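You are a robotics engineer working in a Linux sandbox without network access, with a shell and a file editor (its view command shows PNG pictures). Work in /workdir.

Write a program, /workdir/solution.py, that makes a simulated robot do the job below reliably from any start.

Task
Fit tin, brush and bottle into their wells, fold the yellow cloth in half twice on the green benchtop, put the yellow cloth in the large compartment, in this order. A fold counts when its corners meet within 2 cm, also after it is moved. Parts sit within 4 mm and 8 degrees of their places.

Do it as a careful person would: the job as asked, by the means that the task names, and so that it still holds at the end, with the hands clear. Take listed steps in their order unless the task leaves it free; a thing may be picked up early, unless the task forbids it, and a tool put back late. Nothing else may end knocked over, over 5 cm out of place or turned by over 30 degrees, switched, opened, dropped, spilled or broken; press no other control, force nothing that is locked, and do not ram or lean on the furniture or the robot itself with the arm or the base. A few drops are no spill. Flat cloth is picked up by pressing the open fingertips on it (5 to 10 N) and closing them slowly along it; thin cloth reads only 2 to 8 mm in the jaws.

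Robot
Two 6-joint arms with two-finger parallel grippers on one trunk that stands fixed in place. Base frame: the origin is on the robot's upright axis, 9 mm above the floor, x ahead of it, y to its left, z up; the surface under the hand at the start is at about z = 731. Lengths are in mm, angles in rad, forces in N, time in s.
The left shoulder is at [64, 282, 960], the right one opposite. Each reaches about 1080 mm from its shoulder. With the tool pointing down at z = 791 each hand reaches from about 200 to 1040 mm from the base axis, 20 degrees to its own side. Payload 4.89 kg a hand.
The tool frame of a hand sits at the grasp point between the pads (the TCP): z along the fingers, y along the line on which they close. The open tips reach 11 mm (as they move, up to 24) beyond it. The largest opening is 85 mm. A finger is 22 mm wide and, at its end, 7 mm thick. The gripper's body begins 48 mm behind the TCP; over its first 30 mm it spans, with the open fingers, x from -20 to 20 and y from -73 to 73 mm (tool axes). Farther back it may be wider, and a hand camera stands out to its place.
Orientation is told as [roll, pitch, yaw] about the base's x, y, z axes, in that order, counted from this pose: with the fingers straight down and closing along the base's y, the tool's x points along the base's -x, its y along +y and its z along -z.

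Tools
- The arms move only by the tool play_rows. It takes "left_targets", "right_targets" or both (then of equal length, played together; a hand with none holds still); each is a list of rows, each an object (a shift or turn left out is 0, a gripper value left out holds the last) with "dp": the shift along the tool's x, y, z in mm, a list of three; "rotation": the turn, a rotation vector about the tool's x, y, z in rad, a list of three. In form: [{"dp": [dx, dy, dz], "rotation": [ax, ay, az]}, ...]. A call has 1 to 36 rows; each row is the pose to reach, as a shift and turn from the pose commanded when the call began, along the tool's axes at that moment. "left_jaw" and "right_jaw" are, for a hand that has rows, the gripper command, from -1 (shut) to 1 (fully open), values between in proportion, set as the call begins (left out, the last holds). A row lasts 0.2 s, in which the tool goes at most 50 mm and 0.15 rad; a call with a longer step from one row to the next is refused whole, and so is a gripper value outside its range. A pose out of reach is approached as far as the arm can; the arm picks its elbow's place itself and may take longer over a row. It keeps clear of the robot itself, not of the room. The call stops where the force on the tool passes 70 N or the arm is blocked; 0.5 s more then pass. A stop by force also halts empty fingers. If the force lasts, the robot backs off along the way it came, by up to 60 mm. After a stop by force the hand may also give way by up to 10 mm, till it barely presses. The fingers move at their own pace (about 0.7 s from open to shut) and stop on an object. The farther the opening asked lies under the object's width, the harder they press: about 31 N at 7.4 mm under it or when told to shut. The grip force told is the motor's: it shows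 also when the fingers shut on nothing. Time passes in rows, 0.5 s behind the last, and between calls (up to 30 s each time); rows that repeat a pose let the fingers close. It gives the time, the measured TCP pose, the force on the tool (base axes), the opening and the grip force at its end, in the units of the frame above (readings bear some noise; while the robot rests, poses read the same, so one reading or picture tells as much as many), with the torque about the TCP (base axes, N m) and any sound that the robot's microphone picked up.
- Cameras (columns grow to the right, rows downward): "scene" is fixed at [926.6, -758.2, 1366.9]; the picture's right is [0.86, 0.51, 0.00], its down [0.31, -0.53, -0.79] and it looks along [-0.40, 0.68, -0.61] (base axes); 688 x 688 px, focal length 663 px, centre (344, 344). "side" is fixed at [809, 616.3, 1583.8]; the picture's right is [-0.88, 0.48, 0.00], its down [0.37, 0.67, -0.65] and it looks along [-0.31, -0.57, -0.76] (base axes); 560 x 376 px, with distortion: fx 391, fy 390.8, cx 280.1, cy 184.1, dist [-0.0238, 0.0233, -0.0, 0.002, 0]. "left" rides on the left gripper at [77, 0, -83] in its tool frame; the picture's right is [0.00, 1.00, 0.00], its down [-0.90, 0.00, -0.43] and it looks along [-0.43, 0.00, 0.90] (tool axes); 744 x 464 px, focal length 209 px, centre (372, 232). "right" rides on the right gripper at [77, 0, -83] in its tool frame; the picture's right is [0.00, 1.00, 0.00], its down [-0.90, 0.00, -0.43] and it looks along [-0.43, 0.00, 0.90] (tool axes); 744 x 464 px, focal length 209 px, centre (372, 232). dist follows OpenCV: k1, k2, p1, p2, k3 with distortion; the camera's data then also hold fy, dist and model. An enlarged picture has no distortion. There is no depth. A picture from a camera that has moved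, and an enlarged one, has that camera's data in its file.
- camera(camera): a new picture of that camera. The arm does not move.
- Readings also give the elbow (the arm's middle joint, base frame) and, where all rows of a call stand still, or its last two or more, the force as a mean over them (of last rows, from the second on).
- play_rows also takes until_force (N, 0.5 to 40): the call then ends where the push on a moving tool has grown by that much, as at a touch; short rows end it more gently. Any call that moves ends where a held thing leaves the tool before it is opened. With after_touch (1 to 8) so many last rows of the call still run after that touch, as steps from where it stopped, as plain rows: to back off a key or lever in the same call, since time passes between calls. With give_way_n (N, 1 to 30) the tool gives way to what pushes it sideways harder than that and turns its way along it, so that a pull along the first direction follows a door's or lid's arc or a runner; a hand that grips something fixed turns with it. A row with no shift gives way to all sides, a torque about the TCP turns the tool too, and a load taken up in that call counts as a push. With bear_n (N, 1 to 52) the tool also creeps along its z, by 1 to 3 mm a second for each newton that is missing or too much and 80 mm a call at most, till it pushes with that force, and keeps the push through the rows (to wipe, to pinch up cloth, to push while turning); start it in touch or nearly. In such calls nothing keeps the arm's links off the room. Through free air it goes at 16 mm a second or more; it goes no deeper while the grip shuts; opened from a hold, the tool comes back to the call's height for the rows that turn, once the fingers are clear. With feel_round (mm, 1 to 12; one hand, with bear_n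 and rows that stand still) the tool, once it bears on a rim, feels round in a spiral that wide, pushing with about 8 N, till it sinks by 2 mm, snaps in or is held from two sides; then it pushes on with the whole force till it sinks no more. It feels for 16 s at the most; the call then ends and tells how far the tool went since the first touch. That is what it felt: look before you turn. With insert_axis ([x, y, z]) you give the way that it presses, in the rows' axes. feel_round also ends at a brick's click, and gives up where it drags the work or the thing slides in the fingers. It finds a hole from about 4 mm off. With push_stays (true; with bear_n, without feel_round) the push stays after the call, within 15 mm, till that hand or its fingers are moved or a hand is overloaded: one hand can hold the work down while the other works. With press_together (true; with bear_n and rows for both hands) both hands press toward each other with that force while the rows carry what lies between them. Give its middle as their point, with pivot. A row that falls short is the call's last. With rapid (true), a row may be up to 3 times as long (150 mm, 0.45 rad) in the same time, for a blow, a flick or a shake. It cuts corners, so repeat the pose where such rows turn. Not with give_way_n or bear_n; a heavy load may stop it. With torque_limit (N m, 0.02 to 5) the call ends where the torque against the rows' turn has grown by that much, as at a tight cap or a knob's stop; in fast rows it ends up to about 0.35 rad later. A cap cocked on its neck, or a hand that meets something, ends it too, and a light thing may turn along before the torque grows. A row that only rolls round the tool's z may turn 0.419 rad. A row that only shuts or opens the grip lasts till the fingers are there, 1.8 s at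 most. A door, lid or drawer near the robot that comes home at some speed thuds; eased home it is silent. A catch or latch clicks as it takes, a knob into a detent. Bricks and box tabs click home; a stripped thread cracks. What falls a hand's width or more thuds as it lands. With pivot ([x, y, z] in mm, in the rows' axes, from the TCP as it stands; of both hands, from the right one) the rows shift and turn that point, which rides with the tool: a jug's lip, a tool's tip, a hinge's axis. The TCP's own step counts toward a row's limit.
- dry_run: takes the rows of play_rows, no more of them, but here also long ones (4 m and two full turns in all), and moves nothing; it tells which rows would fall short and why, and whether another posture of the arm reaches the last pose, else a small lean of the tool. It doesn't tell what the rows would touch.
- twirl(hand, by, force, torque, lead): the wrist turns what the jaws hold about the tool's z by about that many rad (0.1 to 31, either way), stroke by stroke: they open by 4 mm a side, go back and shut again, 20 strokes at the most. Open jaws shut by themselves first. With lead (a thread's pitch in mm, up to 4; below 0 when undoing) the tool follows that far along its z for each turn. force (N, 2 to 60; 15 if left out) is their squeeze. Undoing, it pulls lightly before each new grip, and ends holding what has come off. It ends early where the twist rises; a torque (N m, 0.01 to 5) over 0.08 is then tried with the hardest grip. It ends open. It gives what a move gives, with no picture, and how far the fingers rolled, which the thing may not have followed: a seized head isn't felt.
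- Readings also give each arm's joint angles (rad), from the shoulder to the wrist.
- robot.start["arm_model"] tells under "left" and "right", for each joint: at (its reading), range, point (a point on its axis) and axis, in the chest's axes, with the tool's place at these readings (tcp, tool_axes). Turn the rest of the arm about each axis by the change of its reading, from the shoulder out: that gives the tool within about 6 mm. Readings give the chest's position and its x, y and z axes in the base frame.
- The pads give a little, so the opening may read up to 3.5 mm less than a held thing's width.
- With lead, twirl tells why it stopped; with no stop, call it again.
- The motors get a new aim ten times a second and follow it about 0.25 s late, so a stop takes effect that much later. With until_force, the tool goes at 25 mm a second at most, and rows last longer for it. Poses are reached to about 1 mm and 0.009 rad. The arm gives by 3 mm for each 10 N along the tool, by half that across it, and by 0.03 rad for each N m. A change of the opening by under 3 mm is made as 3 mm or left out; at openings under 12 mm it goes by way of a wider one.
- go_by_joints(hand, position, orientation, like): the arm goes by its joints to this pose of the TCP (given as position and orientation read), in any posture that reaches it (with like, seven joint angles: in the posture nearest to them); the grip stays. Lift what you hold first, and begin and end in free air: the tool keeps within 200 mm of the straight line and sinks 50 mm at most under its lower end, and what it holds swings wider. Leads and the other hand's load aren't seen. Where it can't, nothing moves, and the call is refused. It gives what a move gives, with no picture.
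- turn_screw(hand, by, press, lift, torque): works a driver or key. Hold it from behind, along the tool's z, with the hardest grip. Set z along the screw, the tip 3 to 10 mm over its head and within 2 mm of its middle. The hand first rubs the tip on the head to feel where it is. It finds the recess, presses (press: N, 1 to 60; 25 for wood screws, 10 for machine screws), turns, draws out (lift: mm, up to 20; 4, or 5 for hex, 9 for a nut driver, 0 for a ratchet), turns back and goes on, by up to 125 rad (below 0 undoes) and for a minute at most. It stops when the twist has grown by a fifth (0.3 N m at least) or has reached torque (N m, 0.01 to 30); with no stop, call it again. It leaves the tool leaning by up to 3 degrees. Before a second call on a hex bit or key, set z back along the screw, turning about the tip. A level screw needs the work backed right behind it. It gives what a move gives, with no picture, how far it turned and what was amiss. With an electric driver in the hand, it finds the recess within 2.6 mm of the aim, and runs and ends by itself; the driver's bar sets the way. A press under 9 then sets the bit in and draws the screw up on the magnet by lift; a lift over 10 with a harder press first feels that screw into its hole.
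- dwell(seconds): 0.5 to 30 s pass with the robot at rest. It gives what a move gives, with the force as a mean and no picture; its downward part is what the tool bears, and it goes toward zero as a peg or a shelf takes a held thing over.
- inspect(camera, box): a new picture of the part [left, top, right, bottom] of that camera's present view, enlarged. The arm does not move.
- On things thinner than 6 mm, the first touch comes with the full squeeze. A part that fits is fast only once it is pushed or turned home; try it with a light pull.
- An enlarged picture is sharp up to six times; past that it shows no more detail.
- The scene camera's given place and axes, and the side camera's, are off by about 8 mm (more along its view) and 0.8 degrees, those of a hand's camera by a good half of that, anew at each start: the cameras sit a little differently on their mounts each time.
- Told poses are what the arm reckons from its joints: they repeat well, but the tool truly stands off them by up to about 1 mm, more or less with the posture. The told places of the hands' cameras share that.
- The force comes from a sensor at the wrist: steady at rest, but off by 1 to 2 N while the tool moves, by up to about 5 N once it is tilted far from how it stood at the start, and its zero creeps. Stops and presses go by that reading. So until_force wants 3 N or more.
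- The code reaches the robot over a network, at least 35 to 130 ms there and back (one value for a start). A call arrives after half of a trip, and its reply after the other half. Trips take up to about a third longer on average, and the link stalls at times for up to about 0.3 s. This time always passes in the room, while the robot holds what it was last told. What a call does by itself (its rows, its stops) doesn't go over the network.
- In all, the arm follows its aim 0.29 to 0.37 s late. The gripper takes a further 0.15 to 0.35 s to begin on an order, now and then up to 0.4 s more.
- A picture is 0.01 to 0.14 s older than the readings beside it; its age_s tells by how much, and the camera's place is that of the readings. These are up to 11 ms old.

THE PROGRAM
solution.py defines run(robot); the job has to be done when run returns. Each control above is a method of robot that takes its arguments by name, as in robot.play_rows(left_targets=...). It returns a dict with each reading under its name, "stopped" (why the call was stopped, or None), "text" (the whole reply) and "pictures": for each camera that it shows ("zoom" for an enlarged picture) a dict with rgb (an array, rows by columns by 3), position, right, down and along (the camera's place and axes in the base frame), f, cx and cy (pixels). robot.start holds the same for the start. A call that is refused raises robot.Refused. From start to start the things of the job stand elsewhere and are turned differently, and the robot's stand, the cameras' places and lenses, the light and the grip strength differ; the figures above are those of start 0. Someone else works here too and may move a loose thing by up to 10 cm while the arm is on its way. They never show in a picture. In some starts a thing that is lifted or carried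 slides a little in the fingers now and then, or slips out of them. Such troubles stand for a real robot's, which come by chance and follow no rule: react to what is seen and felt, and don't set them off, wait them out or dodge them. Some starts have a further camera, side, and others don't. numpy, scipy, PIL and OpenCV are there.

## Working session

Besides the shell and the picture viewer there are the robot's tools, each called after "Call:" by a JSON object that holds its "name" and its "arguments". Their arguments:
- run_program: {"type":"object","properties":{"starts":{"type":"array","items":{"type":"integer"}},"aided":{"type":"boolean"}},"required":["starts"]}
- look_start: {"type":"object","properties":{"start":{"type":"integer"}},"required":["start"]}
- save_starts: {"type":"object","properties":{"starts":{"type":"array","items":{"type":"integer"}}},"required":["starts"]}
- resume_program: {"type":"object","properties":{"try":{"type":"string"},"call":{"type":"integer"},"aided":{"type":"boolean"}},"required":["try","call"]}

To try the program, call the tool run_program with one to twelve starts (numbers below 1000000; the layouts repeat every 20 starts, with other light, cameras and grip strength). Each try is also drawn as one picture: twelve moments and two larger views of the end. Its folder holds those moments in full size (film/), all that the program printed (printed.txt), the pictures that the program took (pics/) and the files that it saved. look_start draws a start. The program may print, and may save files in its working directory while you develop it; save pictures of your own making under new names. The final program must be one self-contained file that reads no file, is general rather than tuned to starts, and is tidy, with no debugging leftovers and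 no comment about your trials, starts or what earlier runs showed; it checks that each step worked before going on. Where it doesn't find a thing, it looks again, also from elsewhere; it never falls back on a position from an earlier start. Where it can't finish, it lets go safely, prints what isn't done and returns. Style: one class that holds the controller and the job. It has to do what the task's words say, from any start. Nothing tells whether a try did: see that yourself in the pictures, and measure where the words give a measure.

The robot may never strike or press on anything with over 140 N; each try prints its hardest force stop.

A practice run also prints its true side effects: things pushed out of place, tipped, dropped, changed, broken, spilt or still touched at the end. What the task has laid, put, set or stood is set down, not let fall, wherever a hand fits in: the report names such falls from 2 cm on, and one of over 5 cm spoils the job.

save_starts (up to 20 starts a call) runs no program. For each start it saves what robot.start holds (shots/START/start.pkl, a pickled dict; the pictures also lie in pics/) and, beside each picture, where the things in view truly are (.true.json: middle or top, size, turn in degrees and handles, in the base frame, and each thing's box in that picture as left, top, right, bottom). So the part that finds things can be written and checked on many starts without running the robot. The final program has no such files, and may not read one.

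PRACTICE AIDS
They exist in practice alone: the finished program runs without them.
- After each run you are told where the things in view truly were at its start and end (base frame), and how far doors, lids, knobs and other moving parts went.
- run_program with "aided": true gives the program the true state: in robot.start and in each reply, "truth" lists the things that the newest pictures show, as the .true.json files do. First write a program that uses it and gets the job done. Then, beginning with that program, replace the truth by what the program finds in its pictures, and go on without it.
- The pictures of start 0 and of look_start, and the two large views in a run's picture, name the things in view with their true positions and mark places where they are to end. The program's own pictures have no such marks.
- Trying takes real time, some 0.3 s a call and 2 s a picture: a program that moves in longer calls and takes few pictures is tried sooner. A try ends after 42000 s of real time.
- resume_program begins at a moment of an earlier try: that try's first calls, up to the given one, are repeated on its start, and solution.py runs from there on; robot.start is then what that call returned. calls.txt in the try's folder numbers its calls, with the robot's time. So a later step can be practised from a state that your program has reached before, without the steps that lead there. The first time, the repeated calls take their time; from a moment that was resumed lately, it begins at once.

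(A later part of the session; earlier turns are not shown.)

```bash
cd /workdir && ls src exp && wc -l src/* && cat src/60_fold.py
```

```text
exp:
_.py
b1.py
b2.py
base.py
c1.py
c2.py
c3.py
c4.py
c5.py
c6.py
cl.py
e1.py
e2.py
e3.py
f2.py
f3.py
g1.py
g2.py
g3.py
h1.py
h2.py
h3.py
h4.py
h5.py
i1.py
j1.py
j2.py
j3.py
j4.py
j5.py
k1.py
m0.py
m1.py
m2.py
m3.py
m4.py
m5.py
m6.py
n0.py
n1.py
n2.py
n3.py
old_fold.txt
p1.py
p2.py
q0.py
q1.py
r1.py
s1.py
s2.py
v0.py
z0.py
z1.py
z2.py

src:
00_head.py
10_motion.py
20_camera.py
30_survey.py
40_parts.py
50_spread.py
60_fold.py
90_job.py
  182 src/00_head.py
  151 src/10_motion.py
  147 src/20_camera.py
  134 src/30_survey.py
  327 src/40_parts.py
  306 src/50_spread.py
  196 src/60_fold.py
   50 src/90_job.py
 1493 total

    # ------------------------------------------------------- folding the cloth

    def choose_ridge(self):
        """The place where the cloth's midline is laid: it points away from the robot, with the halves to its
        left. It lies between the arms, as near as bench and box allow."""
        def merit(ridge):
            on_bench = min(depth_inside(self.bench, corner) for corner in placed(HALVED, ridge))
            off_box = min(self.wall_distance(point) for point in resampled(placed(HALVED, ridge), 40))
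            return 5 * min(on_bench - 8, 0) + 3 * min(off_box - 110, 0) - norm(ridge[:2] - (625, 70))

        self.ridge = max((vec(x, y, 0.08) for x in range(625, 780, 5) for y in range(30, 200, 10)), key=merit)

    def halving_paths(self, corners):
        """For each hand the poses that pinch its end of the cloth's midline, lift it and lay it down."""
        right, left = corners[:2].mean(axis=0), corners[2:].mean(axis=0)
        half = norm(left - right) / 2 - RIDGE_INSET
        lifting = [vec(*(left + right) / 2, bearing(left - right), height, 0) for height in (0, 40, LAYING_WAY[0][1])]
        laying = [vec(*placed((0, aside), self.ridge), self.ridge[2], height, lean) for aside, height, lean in LAYING_WAY]
        stops = [*lifting, *np.linspace(lifting[-1], laying[0], 8)[1:-1], *laying]
        return {hand: [self.reaching(hand, placed((SIDE[hand] * (half + min(height, 2)), 0), place), height, place[2],
                                     turned((0, lean), place[2]), None if height else heading(place[2]))
                       for *place, height, lean in stops] for hand in HANDS}

    def quartering_paths(self, corners, held):
        """For each hand the poses of the second fold, when the right one holds the halved cloth at `held`."""
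        crease = vec(*(corners[2] + corners[3]) / 2, bearing(corners[2] - corners[3]))
        corner, held = turned(np.array([corners[3], held]) - crease[:2], -crease[2])
        paths = {hand: [] for hand in HANDS}

        def add(hand, xy, height, yaw, lean):
            q = self.reaching(hand, placed(xy, crease), height, 0, turned(lean, crease[2]))
            paths[hand].append(pose(q, q[2], crease[2] + yaw, q[4:]))

        for ahead, aside, height, lean, _, *shift, lift in SCOOPING_WAY:
            add("left", corner + (ahead, aside), height, -np.pi / 2, (lean, 0))
            add("right", held + shift, lift, 0, (0, LAYING_LEAN))
        grip = corner + FACE_GRIP
        for ahead, up, lean, roll, tilt in FOLDING_ARC:
            shift = {hand: (1 + ahead) / 2 * vec(*LANDING_SHIFT[hand]) for hand in HANDS}
            add("left", grip * (-ahead, 1) + shift["left"], -up * grip[0], -np.pi / 2, (lean, 0))
            add("right", held * (-ahead, 1) + shift["right"], -up * held[0], -roll, (0, tilt))
        return paths

    def carry_cloth(self, paths, legs):
        """Takes the cloth in both hands along legs (first pose, last pose, step) of their paths. Tells
        whether both held it all the way."""
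        return all(all(map(self.has_cloth, HANDS))
                   and self.move({hand: path[first:last] for hand, path in paths.items()}, step, rest=2)
                   for first, last, step in legs) and all(map(self.has_cloth, HANDS))

    def halve(self, corners):
        """The first fold: pinches up the cloth's midline until both halves hang side by side, and lays
        them down together. The right hand keeps its hold. Tells whether they were laid."""
        paths = self.halving_paths(corners)
        self.withdraw(*HANDS)
        self.pinch({hand: path[0] for hand, path in paths.items()}, 44)
        if not self.carry_cloth(paths, ((1, 2, 8), (2, -3, 20), (-3, None, 28))):
            return False
        self.release(["left"])
        return True

    def scoop(self, paths):
        """Takes both near open corners of the halved cloth into the left hand. Tells whether it has them."""
        gaps = [stop[4] for stop in SCOOPING_WAY]
        if not (self.has_cloth("right") and self.travel("left", paths["left"][0], gaps[0])):
            return False
        for i in range(1, len(gaps)):
            self.move({hand: path[i] for hand, path in paths.items()}, 5, {"left": gaps[i]}, until_force=20)
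        self.grip({"left": 0})
        return self.has_cloth("left", TWO_LAYERS)

    def put_back(self, paths):
        """Lets the scooped corners slide off the left hand's lower finger."""
        self.grip({"left": 22})
        self.move({"left": [self.where("left") - pose(50 * heading(self.ridge[2]), 0), paths["left"][0] - pose((20, 0), 0)],
                   "right": [paths["right"][0]] * 2}, step=8)

    def quarter(self, paths):
        """The second fold: with the near end of the first crease in the right hand and the corners beside it
        in the left, turns that half over. Tells whether it was laid."""
        if not (self.carry_cloth(paths, ((len(SCOOPING_WAY), None, 15),)) and self.has_cloth("left", TWO_LAYERS)):
            return False
        self.release(HANDS)
        return True

    def pat(self, corners):
        """Presses the folded cloth's open corners flat, coming down on them from within."""
        tip, outward = corners[2], unit(corners[2] - corners[0])
        inset = next(inset for inset in range(7, 120) if self.wall_distance(tip - inset * outward) > 19)
        hand, ground = self.handier(tip), self.ground(tip - inset * outward)
        way = [self.reaching(hand, tip - (inset + more) * outward, ground + height, self.easy_yaw(hand, tip, bearing(outward)))
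               for more, height in ((30, 36), (2, 18), (0, 9))]
        self.travel(hand, way[0], 0)
        self.move({hand: way[1:]}, step=5, until_force=6)
        self.grip({hand: 0}, rows=8, bear_n=18)
        self.draw_off([hand])

    def layer_edges(self, view, outline):
        """Points along the edges of layers that show within the cloth's outline: thin straight lines
        that stand out from its weave."""
        cell = 0.5
        colours, points = self.plan_view(view, *area_around(outline, 5), self.bench_z + 3, cell)
        depth = ndimage.distance_transform_edt(self.region(outline, points)) * cell
        shade, inside = np.log(colours[..., 0] + colours[..., 1]), np.float32(depth > 2)
        smooth = cv2.GaussianBlur(shade * inside, (0, 0), 3) / (cv2.GaussianBlur(inside, (0, 0), 3) + 1e-6)
        offsets, lines = np.dstack(np.mgrid[-20:21, -20:21]) * cell, np.zeros(depth.shape, bool)
        for angle in np.arange(0, np.pi, np.pi / 18):
            across, along = np.moveaxis(turned(offsets, angle), -1, 0)
            bell = np.exp(-(across / 0.8) ** 2 / 2 - (along / 4.0) ** 2 / 2)
            strength = np.hypot(*(cv2.filter2D(inside * (shade - smooth), -1, np.float32(bell * wave(1.6 * across)))
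                                  for wave in (np.cos, np.sin)))
            lines |= strength > 6 * np.median(strength[depth > 4])
        edges = self.blobs(lines & (depth > 4), points, least=8)
        return np.vstack([outline] + [edge for edge in edges if cv2.minEnclosingCircle(edge)[1] > 8])

    def pull(self, pin, way, distance):
        """One fingertip pins the lower layers beside the top one while the closing jaws draw that along."""
        hand, across = self.handier(pin), turned(way, np.pi / 2)
        yaw = self.easy_yaw(hand, pin, bearing(across))
        self.press_on({hand: self.reaching(hand, pin - 35 * way, 4, yaw, -0.02 * way, across)}, 70, force=6)
        steps = int(distance / 6) + 1
        for opening in np.linspace(70, 70 - distance, steps + 1)[1:]:
            self.move({hand: self.where(hand) + pose(way * distance / steps / 2, 0)}, jaws={hand: opening}, rest=2, bear_n=6)
        self.draw_off([hand])

    def judge_fold(self, fold, outline, view):
        """The folded cloth's corners; by how much it is too wide or out of shape; and, near its open
        corners, the point where a layer falls shortest of the rim."""
        corners, stray = self.cloth_corners(outline)
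        widths = norm(corners[fold["targets"]] - corners[fold["carried"]])
        width = max(widths.mean(), *(widths[np.isin(fold["targets"], fold["open_corners"])] - 1))
        edges = self.layer_edges(view, outline)
        depths = np.array([depth_inside(corners, point) for point in edges])
        near = norm(edges[:, None] - corners[fold["open_corners"]]).min(axis=1) < 60
        excess = max(2 * (width - fold["widest"]), 144 - widths.min(), stray - 17, depths.max() - 48)
        return corners, excess, edges[np.argmax(depths * near)]

    def true_up(self, fold, expected, leeway):
        """Checks a fold and draws a short top layer out. Gives the corners if they meet, else None."""
        for pulls_left in (3, 2, 1, 0):
            corners, excess, shortest = self.judge_fold(fold, *self.see_cloth(expected))
            shortfall = depth_inside(corners, shortest)
            if max(excess, shortfall - MOST_SHORTFALL) < leeway:
                return corners
            if not (pulls_left and MOST_SHORTFALL < shortfall < 35 and excess < 12):
                return None
            rim = resampled(corners, 0.5)
            way = unit(rim[norm(rim - shortest).argmin()] - shortest)
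            corner = corners[norm(corners - shortest).argmin()]
            along = unit(shortest + shortfall * way - corner)
            self.pull(corner + 27 * along - 9 * way, way, shortfall)
            expected = corners

    def fold_twice(self, expected, leeway):
        """Spreads the cloth and folds it. Gives the corners of the packet, or None if it came out badly."""
        made, corners = 0, self.spread(expected)
        for _ in range(5):
            if corners is None or made == len(FOLDS):
                return corners
            made += self.fold_over(FOLDS[made], corners)
            corners = self.true_up(FOLDS[made - 1], corners, leeway) if made else self.spread(corners)
        return None

    def draw_in(self, closed, outward):
        """Takes the folded cloth by its closed corner and draws it over the rim into the large compartment.
        Gives the place where it let go."""
        hold, middle = closed - 11 * outward, vec(*placed(COMPARTMENT_MIDDLE, self.box), self.box[2])
        yaw = self.easy_yaw("right", hold, bearing(outward), 2 * np.pi)
        way = [self.tip_pose(placed((ahead, aside), middle), height, yaw + wrap(self.box[2] + turn - yaw))
               for ahead, aside, height, turn in STOWING_WAY]
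        aside = turned(hold - middle[:2], -middle[2])[1]
        passed = sum(stop[1] > aside - 20 for stop in STOWING_WAY[:3])
        if self.pinch({"right": self.tip_pose(hold, self.ground(hold), yaw)}, 46):
            if self.move({"right": [self.tip_pose(hold, 48, yaw)] + way[passed:3]}, step=15):
                self.move({"right": way[3:]}, step=15, until_force=8)
        hold = self.fingertips("right")[:2]
        self.release(["right"])
        return hold

    def stow(self, corners, leeway):
        """Puts the folded cloth into the large compartment. Tells whether it lies there with its corners met."""
        closed, outward = corners[0], unit(corners[0] - corners[2])
        for _ in range(4):
            if self.wall_distance(closed - 11 * outward) < 32:
                break
            hold = self.draw_in(closed, outward)
            self.measure_box()
            outline, view = self.see_cloth(corners + hold - corners[0])
            reach = abs(turned(outline - self.box[:2], -self.box[2]) - COMPARTMENT_MIDDLE).max(axis=1)
            if reach.max() < COMPARTMENT_HALF + 5 and np.sum(reach > COMPARTMENT_HALF - 3) < 10:
                corners, excess, shortest = self.judge_fold(FOLDS[-1], outline, view)
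                return max(excess - 7, depth_inside(corners, shortest) - MOST_SHORTFALL - 1.5) < leeway
            closed = min((outline[i] for i, _ in self.cloth_tips(outline)), key=lambda tip: norm(tip - hold), default=hold)
            outward = unit(closed - outline.mean(axis=0))
        return False
```

```bash
cd /workdir && cat src/00_head.py src/90_job.py && cat mk.sh build.sh && cat exp/z0.py exp/h5.py exp/j5.py
```

```text
"""Packs a boot-care box: tin, brush and bottle go into their wells, then the yellow cloth is
spread, folded in half twice and laid into the large compartment.

Lengths are in mm, angles in rad. A hand's pose is [x, y, z, yaw, lean_x, lean_y]: the fingers
point down, leaning toward the horizontal vector `lean` by its length. A place on the bench is
[x, y, angle].
"""
import cv2
import numpy as np
from scipy import ndimage
from scipy.optimize import least_squares
from scipy.spatial.transform import Rotation

HANDS = ("left", "right")
SIDE = {"left": 1.0, "right": -1.0}
OTHER = {"left": "right", "right": "left"}
OPEN = 85.0
BENCH_AREA = ((700.0, 0.0), (450.0, 900.0))  # middle and half size of the area in which things are looked for

# The box, measured from the middle of its insert: first toward the insert's outer long side,
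# then along the insert toward the tin's well.
INSERT_HALF = (40.0, 103.0)
INSERT_HEIGHT, FLOOR_HEIGHT = 28.0, 4.0
BOX_MIDDLE, BOX_HALF = (-103.0, 0.0), (146.0, 106.0)
COMPARTMENT_MIDDLE, COMPARTMENT_HALF = (-143.0, 0.0), 102.0
WELL_DEPTH = 10.0

# half: half length and half width of the outline seen from above, which lies at `outline_z`;
# width: across the jaws; tips: height of the fingertips over the part's foot while it is held.
PARTS = {
    "tin": dict(half=(28.0, 28.0), outline_z=21.5, height=25.0, width=56.0, tips=13.5,
                well=68.0, well_half=(29.0, 29.0)),
    "brush": dict(half=(40.0, 17.0), outline_z=22.0, height=28.0, width=34.0, tips=13.0,
                  well=-12.0, well_half=(18.0, 41.0)),
    "bottle": dict(half=(10.0, 10.0), outline_z=61.5, height=66.0, width=30.0, tips=18.0,
                   well=-81.0, well_half=(16.0, 16.0)),
}
# The same for parts that have fallen over, with the quarter turns that set them upright.
FALLEN = {
    "tin": dict(outline_z=23.0, height=25.0, width=56.0, tips=6.0, turns=2),
    "brush": dict(outline_z=32.0, height=34.0, width=80.0, tips=6.0, turns=1),
    "bottle": dict(outline_z=22.0, height=30.0, width=30.0, tips=6.0, turns=1),
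}
CARRYING_HEIGHT = 18.0

HEAP_HEIGHT = 85.0
CLOTH_SIDE = 305.0
LAYING_LEAN = 0.7
RIDGE_INSET = 14.0  # how far from its ends the midline is pinched
HALVED = ((-157, -20), (157, -20), (157, 140), (-157, 140))  # the halved cloth, seen from between the fingertips
FACE_GRIP = (33.0, -24.0)  # where it is gripped for the second fold, seen from its near open corner
LANDING_SHIFT = {"left": (-2.0, 3.0), "right": (6.0, 3.0)}
TWO_LAYERS = 2.15  # the jaws stay wider than this on two layers of cloth
MOST_SHORTFALL = 13.5  # how far a layer may end from the rim near corners that are to meet

# The midline's way to its place as the hanging halves are laid down: aside, height and lean.
LAYING_WAY = ((300, 165, 0.55), (200, 115, 0.6), (60, 45, 0.7), (0, 15, 0.7))

# The left jaws' way, seen from the halved cloth's near open corner: ahead, aside, height, lean and opening;
# then the right hand's shift ahead and aside, and its height. It raises the cloth over the lower finger.
SCOOPING_WAY = ((2, -66, 45, 0.7, 66, 0, 0, 15), (10, -66, 29, 0.85, 66, 15, 27, 86), (64, -66, 32, 1.0, 66, 15, 27, 86),
                (52, -66, 32, 1.0, 30, 15, 27, 86), (48, -52, 32, 1.0, 30, 10, 15, 65), (43, -26, 30, 1.0, 14, 4, 0, 42))

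# The fingertips' way around the second crease: ahead and up in lengths of the flap, the left hand's
# lean, the right hand's roll, and its lean.
FOLDING_ARC = ((-0.8, 0.36, 0.65, 0.45, 0.95), (-0.4, 0.74, 0.2, 1.1, 1.2), (0.0, 0.95, -0.15, 1.7, 1.2),
               (0.45, 0.8, -0.55, 2.3, 1.1), (0.8, 0.41, -0.7, 2.6, 0.85), (0.93, 0.21, -0.7, 2.6, 0.8),
               (1.0, 0.13, -0.7, 2.6, 0.8))

# The closed corner's way around the compartment's middle: ahead, aside, height and turn. The cloth
# trails along the near wall and is then swung square.
STOWING_WAY = ((-115, 220, 70, -2.0), (-75, 110, 100, -1.55), (-45, -20, 110, -1.4), (10, -40, 90, -1.05),
               (52, -53, 45, -0.8), (73, -69, 14, -0.8))


def vec(*values):
    return np.array(values, float)


def norm(v):
    return np.linalg.norm(v, axis=-1)


def unit(v):
    return np.asarray(v, float) / np.maximum(norm(v), 1e-9)[..., None]


def heading(angle):
    return vec(np.cos(angle), np.sin(angle))


def bearing(v):
    return np.arctan2(v[1], v[0])


def wrap(angle, period=2 * np.pi):
    return (angle + period / 2) % period - period / 2


def turned(points, angle):
    return np.asarray(points, float) @ np.array([heading(angle), heading(angle + np.pi / 2)])


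def placed(points, place):
    return turned(points, place[2]) + place[:2]


def rectangle(half):
    return np.array([(-1, -1), (1, -1), (1, 1), (-1, 1)]) * np.asarray(half, float)


def pose(xy, z, yaw=0.0, lean=(0.0, 0.0)):
    return vec(xy[0], xy[1], z, yaw, lean[0], lean[1])


def at_height(q, z):
    return pose(q, z, q[3], q[4:])


def drawn_back(q, distance):
    """The pose moved against the direction in which its fingers point."""
    return q - np.append(distance * tool_axes(q)[:, 2], np.zeros(3))


def tool_axes(q):
    turn = Rotation.from_rotvec([q[5], -q[4], 0]) * Rotation.from_rotvec([0, 0, q[3]])
    return turn.as_matrix() @ np.diag([-1.0, 1.0, -1.0])


def tip_length(opening):
    """How far the fingertips reach beyond the grasp point at this opening."""
    return np.interp(opening, [0, 20, 40, 60, 85], [23.8, 24.1, 22.3, 18.8, 10.8])


def contour(points):
    return np.ascontiguousarray(points, np.float32)


def extent(points):
    """The middle, the short side and the long side of the smallest rectangle around the points."""
    corners = np.float64(cv2.boxPoints(cv2.minAreaRect(contour(points))))
    return corners.mean(axis=0), *sorted((corners[1] - corners[0], corners[2] - corners[1]), key=norm)


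def area_around(points, margin):
    return (points.max(axis=0) + points.min(axis=0)) / 2, np.ptp(points, axis=0) / 2 + margin


def resampled(polygon, step):
    """Evenly spaced points along a closed polygon, counter-clockwise."""
    if cv2.contourArea(contour(polygon), oriented=True) < 0:
        polygon = polygon[::-1]
    ring = np.vstack([polygon, polygon[:1]])
    along = np.append(0, np.cumsum(norm(np.diff(ring, axis=0))))
    marks = np.arange(0, along[-1] - step / 2, step)
    return np.column_stack([np.interp(marks, along, coordinate) for coordinate in ring.T])


def depth_inside(polygon, point):
    """Distance of a point from a polygon's rim, negative outside."""
    return cv2.pointPolygonTest(contour(polygon), (float(point[0]), float(point[1])), True)


class BootCareJob:
    """The controller and the job. A step that cannot be finished raises RuntimeError."""

    def __init__(self, robot):
        self.robot = robot
        self.reading = robot.start
        self.asked = dict.fromkeys(HANDS, OPEN)
        self.mount = {hand: np.zeros(6) for hand in HANDS}
        self.bench_z = 740.0
        self.bench = None
        self.box = None
        self.places = {}
        self.seated = []
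        self.heap = None
        self.stage = None
        self.ridge = None
        self.let_go_at = [vec(0, 0)]
        self.stowed = False


    # ------------------------------------------------------------------- job

    def pack_cloth(self):
        """Folds and stows the cloth; one whose corners do not meet is opened and folded afresh."""
        self.choose_stage()
        for attempt in range(12):
            leeway = np.clip(attempt - 3, 0, 3)
            corners = self.fold_twice(self.stage_corners() if attempt else self.heap, leeway)
            if corners is not None:
                self.measure_box()
                self.stowed = self.stow(corners, leeway)
                if self.stowed:
                    return
            self.shake_out()
        raise RuntimeError("the cloth's corners would not meet")

    def pack_parts(self):
        """Fits the parts that are not in their wells, in their order."""
        self.seated = [name for name in self.seated if self.sits_in_well(name)]
        for name in PARTS:
            if name not in self.seated:
                self.fit_into_well(name)

    def clear_hands(self):
        """Sets down whatever is still held and takes both hands off the bench."""
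        for hand in HANDS:
            if self.asked[hand] == 0 and self.opening(hand) > 1:
                self.touch_down(hand, self.bench_z + 25)
                self.let_go(hand)
        for hand in HANDS:
            self.withdraw(hand)

    def run(self):
        try:
            self.survey()
            self.pack_parts()
            self.pack_parts()  # a later part may have jolted an earlier one
            self.pack_cloth()
            self.pack_parts()
        except (RuntimeError, self.robot.Refused) as trouble:
            undone = [f"fitting the {name} into its well" for name in PARTS if name not in self.seated]
            undone += [] if self.stowed else ["folding the cloth twice", "putting it into the large compartment"]
            print(f"Stopped, as {trouble}. Not done: {', '.join(undone)}.")
        finally:
            self.clear_hands()


def run(robot):
    BootCareJob(robot).run()
#!/bin/bash
# usage: mk.sh X [mark.pk]
cd /workdir; cat exp/z0.py exp/$1.py > exp/_.py; ./build.sh exp/_.py $2
mkdir -p /tmp/000_start0 && cd /tmp/000_start0 && python3 -c "import runpy;runpy.run_path('/workdir/solution.py');print('import ok')"
#!/bin/bash
# usage: build.sh [experiment.py [mark.pk ...]]
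cd /workdir; cat src/*.py > core.py
if [ -z "$1" ]; then cp core.py solution.py; exit; fi
cat core.py dev.py > solution.py
if [ -n "$2" ]; then python3 -c "
import sys,zlib,base64
print('BLOB =', repr(base64.b64encode(zlib.compress(open(sys.argv[1],'rb').read())).decode()))" $2 >> solution.py; fi
cat $1 >> solution.py; python3 -m py_compile solution.py
import os
RUN = int(os.path.basename(os.getcwd())[:3]); START = int(os.path.basename(os.getcwd()).split('start')[1])
def tovu(s, p): return turned(np.asarray(p)[..., :2] - s.T[:2], -s.T[2])
def own(s): return np.array(s.true('cloth')['own_corners'])
def now(s): return f"[{s.robot.n} {s.reading['time']:.0f}s]"
def fmt(P): return ' '.join('(%d %d %d)' % tuple(np.round(x)) for x in P)
def vuz(s): c = own(s); return np.column_stack([tovu(s, c), c[:, 2] - s.bench_z])
def R(s, tag):
    if not getattr(s, 'folding', 0): return
    p = vuz(s)[s.order]; base = p[0, :2].copy()
    if s.folding == 1: p[:2, :2] -= base; p[2:, :2] -= p[3, :2].copy(); log('REL', tag, fmt(p), 'base', base.round())
    else: p[:, :2] = turned(p[:, :2] - p[0, :2], np.pi / 4 - bearing(p[:, :2].mean(0) - tovu(s, s.true('cloth')['centre']))); log('REL', tag, fmt(p), 'xy %d' % norm(p[:, None, :2] - p[None, :, :2]).max(), '3d %d' % norm(p[:, None] - p[None]).max(), 'base', base.round())
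def _sv(s, *a): t = s.true('benchtop'); s.T = vec(*t['top'][:2], np.radians(t['yaw'] + 90))
before('survey', _sv); after('survey', lambda s, r: (log('places', s.places, 'z err %.1f' % (s.bench_z - s.true('benchtop')['top'][2])), s.mark('survey')))
def _fo(s, r, view, image, outline, place, z, spans):
    if spans == (8, 4, 2): log('    fit dz %.1f share %.2f' % (r[1] - z, r[3]))
after('fit_outline', _fo)
trace('locate', 'fit_part', 'take', 'carry', 'lower_into_well', 'sits_in_well', 'stand_up', 'set_aside', 'search', 'nudge')
after('lying_place', lambda s, r, name, *a: r is not None and log('LYING', r, s.tell(name)))
after('calibrate', lambda s, r, h: r or log('CALIBRATION FAILED', h))
def _mb(s, r):
    t = s.true('care box'); log(now(s), 'box', s.box, 'err', (placed(BOX_MIDDLE, s.box) - t['centre'][:2]).round(1))
after('measure_box', _mb)
def _see(s, r, *a):
    outline = r[0]; cs, stray = s.cloth_corners(outline)
    pickle.dump(dict(outline=outline, own=own(s), z=s.bench_z, view=s.robot.n, stage=s.stage, open=s.true('cloth')['lies_open'], let_go_at=s.let_go_at), open(f'o{s.robot.n:03d}.pk', 'wb'))
    log('SEE', now(s), fmt(vuz(s)), 'open', s.true('cloth')['lies_open'], 'quad', norm(cs - np.roll(cs, -1, 0)).round(), 'stray %.0f' % stray, np.round([-depth_inside(outline, c) for c in cs]) if stray < 50 else '')
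after('see_cloth', _see)
def _pp(s, r, hand, point, *a):
    d = norm(own(s)[:, :2] - point); s.picks = dict(getattr(s, 'picks', None) or {}, **{hand: '%s%d:%d' % (hand[0], d.argmin(), d.min())})
after('pinch_pose', _pp)
def _pinch(s, r, G, *a):
    if getattr(s, 'folding', 0): pass
    else: log('  pinch', [(getattr(s, 'picks', None) or {}).get(h) for h in G], [s.opening(h) for h in G])
after('pinch', _pinch)
after('lay_out', lambda s, r: log('  lay_out', r, np.round(norm(s.let_go_at[0] - s.let_go_at[-1]))))
after('trail', lambda s, r, *a: log('  trail')); after('iron', lambda s, r, *a: log('  iron'))
def _spread(s, *a): s.folding = 0; s.picks = {}
before('spread', _spread); before('shake_out', lambda s: (_spread(s), log('REOPEN')))
def _flat(s, r, *a):
    s.cycle = getattr(s, 'cycle', -1) + 1
    if r is not None: s.corners = r; s.mark(f'flat{s.cycle}')
after('spread', _flat)
def _b1(s, c, *a):
    s.folding = 1; s.corners = c; o = own(s)[:, :2]; s.order = [int(norm(o - c[i]).argmin()) for i in (2, 3, 0, 1)]
def _b2(s, c, *a): s.corners = c; s.mark(f'once{s.cycle}'); s.folding = 2; s.own0 = vuz(s)[s.order]
before('halve', _b1); before('quartering_paths', _b2)
for _n in ('halve', 'quarter'): after(_n, lambda s, r, *a: R(s, 'fold%d' % s.folding) if r else log('LOST'))
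def inhand(s):
    q = s.where('left'); A = tool_axes(q); return (own(s)[s.order[2:]] - q[:3]) @ A - (0, 0, 23.8)
after('scoop', lambda s, *a: (tipshot(s, 'left', f'tip{s.cycle}'), log('WIDTHS', [s.opening(h) for h in HANDS], fmt(inhand(s)))))
before('release', lambda s, *a: (R(s, 'down'), getattr(s, 'folding', 0) and log('W', [s.opening(h) for h in HANDS])))
after('draw_in', lambda s, r, *a: R(s, 'stowed'))
after('judge_fold', lambda s, r, *a: log('JUDGE excess %.0f short %.0f' % (r[1], depth_inside(r[0], r[2]))))
def _st(s, c, *a): s.corners = c; s.mark(f'twice{s.cycle}')
before('stow', _st); after('stow', lambda s, r, *a: (log('STOW', r, now(s)), s.mark(f'boxed{s.cycle}')))
before('pack_cloth', lambda s: s.mark('parts'))
def verdict(s):
    for name in PARTS:
        t = s.true(name); log('VERDICT', name, (vec(*t['centre'][:2]) - s.well(name)[:2]).round(1), 'foot %.0f' % (t['foot_top_z'][0] - s.bench_z), 'tilt', t['tilt'])
after('pat', lambda s, r, *a: R(s, 'patted'))
def snap(s, tag, at, half=230, cam='scene'):
    if cam not in s.robot.start['pictures']: cam = 'scene'
    p = s.robot.start['pictures'][cam]
    c = vec(at[0], at[1], s.bench_z + at[2]); d = c - p['position']; z = d @ p['along']
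    x, y, r = p['cx'] + p['f'] * (d @ p['right']) / z, p['cy'] + p['f'] * (d @ p['down']) / z, p['f'] * half / z
    H, W = p['rgb'].shape[:2]
    box = [int(np.clip(x - r, 0, W - 40)), int(np.clip(y - r * .7, 0, H - 40)), int(np.clip(x + r, 40, W)), int(np.clip(y + r * .7, 40, H))]
    cv2.imwrite(f'{tag}.png', s.robot.inspect(camera=cam, box=box)['pictures']['zoom']['rgb'][:, :, ::-1])
def tipshot(s, h, tag):
    cv2.imwrite(f'{tag}.png', s.robot.inspect(camera=h, box=[272, 180, 472, 305])['pictures']['zoom']['rgb'][:, :, ::-1])
def up(q, d): return at_height(q, q[2] + d)
def clear_parts(s):
    spots = [placed(p, s.T) for p in ((-300, 570), (-200, 570), (-100, 570), (0, 570), (100, 570), (-300, 470))]
    for name in PARTS:
        part = PARTS[name]
        for _ in range(3):
            p = tplace(s, name)
            if tovu(s, p)[1] > min(tovu(s, s.stage)[1] + 380, 520): break
            for n in PARTS: s.places[n] = tplace(s, n)
            g = pose(p, s.bench_z + 4 + tip_length(part['width']), s.grasp_yaw('left', name, p))
            s.travel('left', at_height(g, g[2] + 75), part['width'] + 16)
            if norm((tplace(s, name) - p)[:2]) > 3: continue
            s.move({'left': g}, step=15); s.grip({'left': 0})
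            spot = next(x for x in spots if min(norm(x - tplace(s, n)[:2]) for n in PARTS) > 85)
            e = pose(spot, g[2] + 5, s.arm_bearing('left', spot))
            s.move({'left': [up(g, 100), up(e, 95), up(e, 15)]}); s.move({'left': e}, step=8); s.grip({'left': 85}, rows=3); s.rise('left', 130)
def begin(s):
    cheat(s); s.heap = own(s)[:, :2]
    for hand in ('right', 'left'): any(s.calibrate(hand) for _ in range(3))
    s.choose_stage(); clear_parts(s); s.mark('parts'); s.heap = np.array(s.true('cloth')['corners'])[:, :2]
def quadof(s, c, turn=0.0): return s.cloth_corners(s.see_cloth(c)[0], turn)[0]
_mv2 = Dev.move
def _move2(s, goals, *a, **k):
    r = _mv2(s, goals, *a, **k)
    if getattr(s, 'verbose', 0): R(s, 'mv')
    return r
Dev.move = _move2
def press(s, tip, outward, inset, force, rows):
    hand = s.handier(tip)
    way = [s.reaching(hand, tip - (inset + more) * outward, height, s.easy_yaw(hand, tip, bearing(outward) + np.pi / 2)) for more, height in ((34, 30), (8, 12), (0, 4))]
    s.travel(hand, way[0], 0); s.move({hand: way[1:]}, step=5, until_force=6); s.grip({hand: 0}, rows=rows, bear_n=force); s.draw_off([hand])
def above(s, c):
    for h, i in (('right', 1), ('left', 2)):
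        s.travel(h, s.vantage(h, c[i], 260), OPEN, rest=2)
        view = s.look(h, rectangle((70, 70)) + c[i] - 40 * unit(c[i] - c.mean(0)), s.bench_z)
        o = s.spot_cloth(view, area_around(c, 40), 1.0, share=0.2); t = own(s); t = t[norm(t[:, :2] - c[i]).argmin()]
        log('ABOVE', i, s.robot.n, 'blunt %.0f' % (99 if o is None else -depth_inside(o, c[i])), 'z %.0f' % (t[2] - s.bench_z), 'in %.0f' % ((c[i] - t[:2]) @ unit(c[i] - c.mean(0))))
def cyc(s, c, n, cycle):
    if c is None: return
    above(s, c)
    if not s.halve(c): return s.give_up_hold()
    c = placed(HALVED, s.ridge)
    for j in range(3):
        c = quadof(s, c); log('corners', fmt(np.column_stack([turned(c - s.ridge[:2], -s.ridge[2]), np.zeros(4)])))
        if j: s.folding = 1; R(s, 'back')
        if norm(c - placed(HALVED, s.ridge)).max() > 45: return s.give_up_hold()
        paths = s.quartering_paths(c, s.fingertips('right')[:2])
        if s.scoop(paths): break
        s.put_back(paths)
    else: return s.give_up_hold()
    if not s.quarter(paths): return s.give_up_hold()
    c = quadof(s, placed(rectangle((80, 80)) + (78, 60), s.ridge)); R(s, 'seen2')
    if abs(norm(c - np.roll(c, 1, 0)) - 160).max() > 25: return
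    s.corners = c; s.mark(f'twice{cycle}')
    hold = s.draw_in(c[0], unit(c[0] - c[2])); c = quadof(s, placed(rectangle((80, 80)) + COMPARTMENT_MIDDLE, s.box), 1.5); R(s, 'end')
    log('INBOX', fmt(np.column_stack([turned(c - s.box[:2], -s.box[2]) - COMPARTMENT_MIDDLE, np.zeros(4)])))
@guarded
def run(s):
    begin(s); s.choose_ridge(); log('ridge', s.ridge, 'stage', s.stage); expected = s.heap; t0 = time.time()
    for cycle in range(6):
        cyc(s, s.spread(expected), START + cycle, cycle)
        if time.time() - t0 > 1700: break
        s.shake_out(); expected = s.stage_corners()
def snap(s, tag, at, half=230, cam='scene'):
    if cam not in s.robot.start['pictures']: cam = 'scene'
    p = s.robot.start['pictures'][cam]
    c = vec(at[0], at[1], s.bench_z + at[2]); d = c - p['position']; z = d @ p['along']
    x, y, r = p['cx'] + p['f'] * (d @ p['right']) / z, p['cy'] + p['f'] * (d @ p['down']) / z, p['f'] * half / z
    H, W = p['rgb'].shape[:2]
    box = [int(np.clip(x - r, 0, W - 40)), int(np.clip(y - r * .7, 0, H - 40)), int(np.clip(x + r, 40, W)), int(np.clip(y + r * .7, 40, H))]
    cv2.imwrite(f'{tag}.png', s.robot.inspect(camera=cam, box=box)['pictures']['zoom']['rgb'][:, :, ::-1])
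def tipshot(s, h, tag):
    cv2.imwrite(f'{tag}.png', s.robot.inspect(camera=h, box=[272, 180, 472, 305])['pictures']['zoom']['rgb'][:, :, ::-1])
def up(q, d): return at_height(q, q[2] + d)
def clear_parts(s):
    spots = [placed(p, s.T) for p in ((-300, 570), (-200, 570), (-100, 570), (0, 570), (100, 570), (-300, 470))]
    for name in PARTS:
        part = PARTS[name]
        for _ in range(3):
            p = tplace(s, name)
            if tovu(s, p)[1] > min(tovu(s, s.stage)[1] + 380, 520): break
            for n in PARTS: s.places[n] = tplace(s, n)
            g = pose(p, s.bench_z + 4 + tip_length(part['width']), s.grasp_yaw('left', name, p))
            s.travel('left', at_height(g, g[2] + 75), part['width'] + 16)
            if norm((tplace(s, name) - p)[:2]) > 3: continue
            s.move({'left': g}, step=15); s.grip({'left': 0})
            spot = next(x for x in spots if min(norm(x - tplace(s, n)[:2]) for n in PARTS) > 85)
            e = pose(spot, g[2] + 5, s.arm_bearing('left', spot))
            s.move({'left': [up(g, 100), up(e, 95), up(e, 15)]}); s.move({'left': e}, step=8); s.grip({'left': 85}, rows=3); s.rise('left', 130)
def begin(s):
    cheat(s); s.heap = own(s)[:, :2]
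    for hand in ('right', 'left'): any(s.calibrate(hand) for _ in range(3))
    s.choose_stage(); clear_parts(s); s.mark('parts'); s.heap = np.array(s.true('cloth')['corners'])[:, :2]
def quadof(s, c, turn=0.0): return s.cloth_corners(s.see_cloth(c)[0], turn)[0]
_mv2 = Dev.move
def _move2(s, goals, *a, **k):
    r = _mv2(s, goals, *a, **k)
    if getattr(s, 'verbose', 0): R(s, 'mv')
    return r
Dev.move = _move2
def press(s, tip, outward, inset, force, rows):
    hand = s.handier(tip)
    way = [s.reaching(hand, tip - (inset + more) * outward, height, s.easy_yaw(hand, tip, bearing(outward) + np.pi / 2)) for more, height in ((34, 30), (8, 12), (0, 4))]
    s.travel(hand, way[0], 0); s.move({hand: way[1:]}, step=5, until_force=6); s.grip({hand: 0}, rows=rows, bear_n=force); s.draw_off([hand])
def above(s, c):
    for h, i in (('right', 1), ('left', 2)):
        s.travel(h, s.vantage(h, c[i], 260), OPEN, rest=2)
        view = s.look(h, rectangle((70, 70)) + c[i] - 40 * unit(c[i] - c.mean(0)), s.bench_z)
        o = s.spot_cloth(view, area_around(c, 40), 1.0, share=0.2); t = own(s); t = t[norm(t[:, :2] - c[i]).argmin()]
        log('ABOVE', i, s.robot.n, 'blunt %.0f' % (99 if o is None else -depth_inside(o, c[i])), 'z %.0f' % (t[2] - s.bench_z), 'in %.0f' % ((c[i] - t[:2]) @ unit(c[i] - c.mean(0))))
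def cyc(s, c, n, cycle):
    if c is None: return
    above(s, c)
    if not s.halve(c): return s.give_up_hold()
    c = placed(HALVED, s.ridge)
    for j in range(3):
        c = quadof(s, c); log('corners', fmt(np.column_stack([turned(c - s.ridge[:2], -s.ridge[2]), np.zeros(4)])))
        if j: s.folding = 1; R(s, 'back')
        if norm(c - placed(HALVED, s.ridge)).max() > 45: return s.give_up_hold()
        paths = s.quartering_paths(c, s.fingertips('right')[:2])
        if s.scoop(paths): break
        s.put_back(paths)
    else: return s.give_up_hold()
    if not s.quarter(paths): return s.give_up_hold()
    c = quadof(s, placed(rectangle((80, 80)) + (78, 60), s.ridge)); R(s, 'seen2')
    if abs(norm(c - np.roll(c, 1, 0)) - 160).max() > 25: return
    s.corners = c; s.mark(f'twice{cycle}')
    hold = s.draw_in(c[0], unit(c[0] - c[2])); c = quadof(s, placed(rectangle((80, 80)) + COMPARTMENT_MIDDLE, s.box), 1.5); R(s, 'end')
    log('INBOX', fmt(np.column_stack([turned(c - s.box[:2], -s.box[2]) - COMPARTMENT_MIDDLE, np.zeros(4)])))
@guarded
def run(s):
    begin(s); s.choose_ridge(); log('ridge', s.ridge, 'stage', s.stage); expected = s.heap; t0 = time.time()
    for cycle in range(6):
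        cyc(s, s.spread(expected), START + cycle, cycle)
        if time.time() - t0 > 1700: break
        s.shake_out(); expected = s.stage_corners()
@guarded
def run(s):
    s.restore(BLOB); s.choose_ridge(); cyc(s, s.corners, 1, 0)
```

Call:
{"name": "resume_program", "arguments": {"try": "087_start2", "call": 90, "aided": true}}

```text
start 2: the program ran to its end; ended at 386 s after 49 calls; force stops 0; side effects: none; picture: runs/101_start2/film.png
truly, at the start (base frame, mm): red balm tin middle [628.0, 229.0, 752.0], turned -89.0 degrees; boot brush middle [532.0, -122.0, 753.0], turned -160.0 degrees; small oil bottle middle [511.0, -32.0, 772.0], turned 55.0 degrees; yellow cloth middle [776.0, -64.0, 760.0], its own corners [[734.0, 43.0, 740.0], [759.0, -67.0, 740.0], [892.0, -172.0, 740.0], [702.0, -55.0, 742.0]], 27% lying open; green benchtop top [758.0, -275.0, 739.0], turned -103.0 degrees; large compartment top [494.0, -558.0, 743.0], turned -103.0 degrees; black care box middle [533.0, -567.0, 754.0], turned -103.0 degrees
truly, at the end (base frame, mm): red balm tin middle [593.0, 347.0, 752.0], turned -75.0 degrees; boot brush middle [691.0, 324.0, 753.0], turned -177.0 degrees; small oil bottle middle [797.0, 260.0, 754.0], turned -2.0 degrees; yellow cloth middle [492.0, -563.0, 748.0], its own corners [[441.0, -477.0, 746.0], [432.0, -470.0, 745.0], [430.0, -476.0, 754.0], [434.0, -477.0, 744.0]], 26% lying open; green benchtop top [758.0, -275.0, 739.0], turned -103.0 degrees; large compartment top [494.0, -558.0, 743.0], turned -103.0 degrees; black care box middle [533.0, -567.0, 754.0], turned -103.0 degrees
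```

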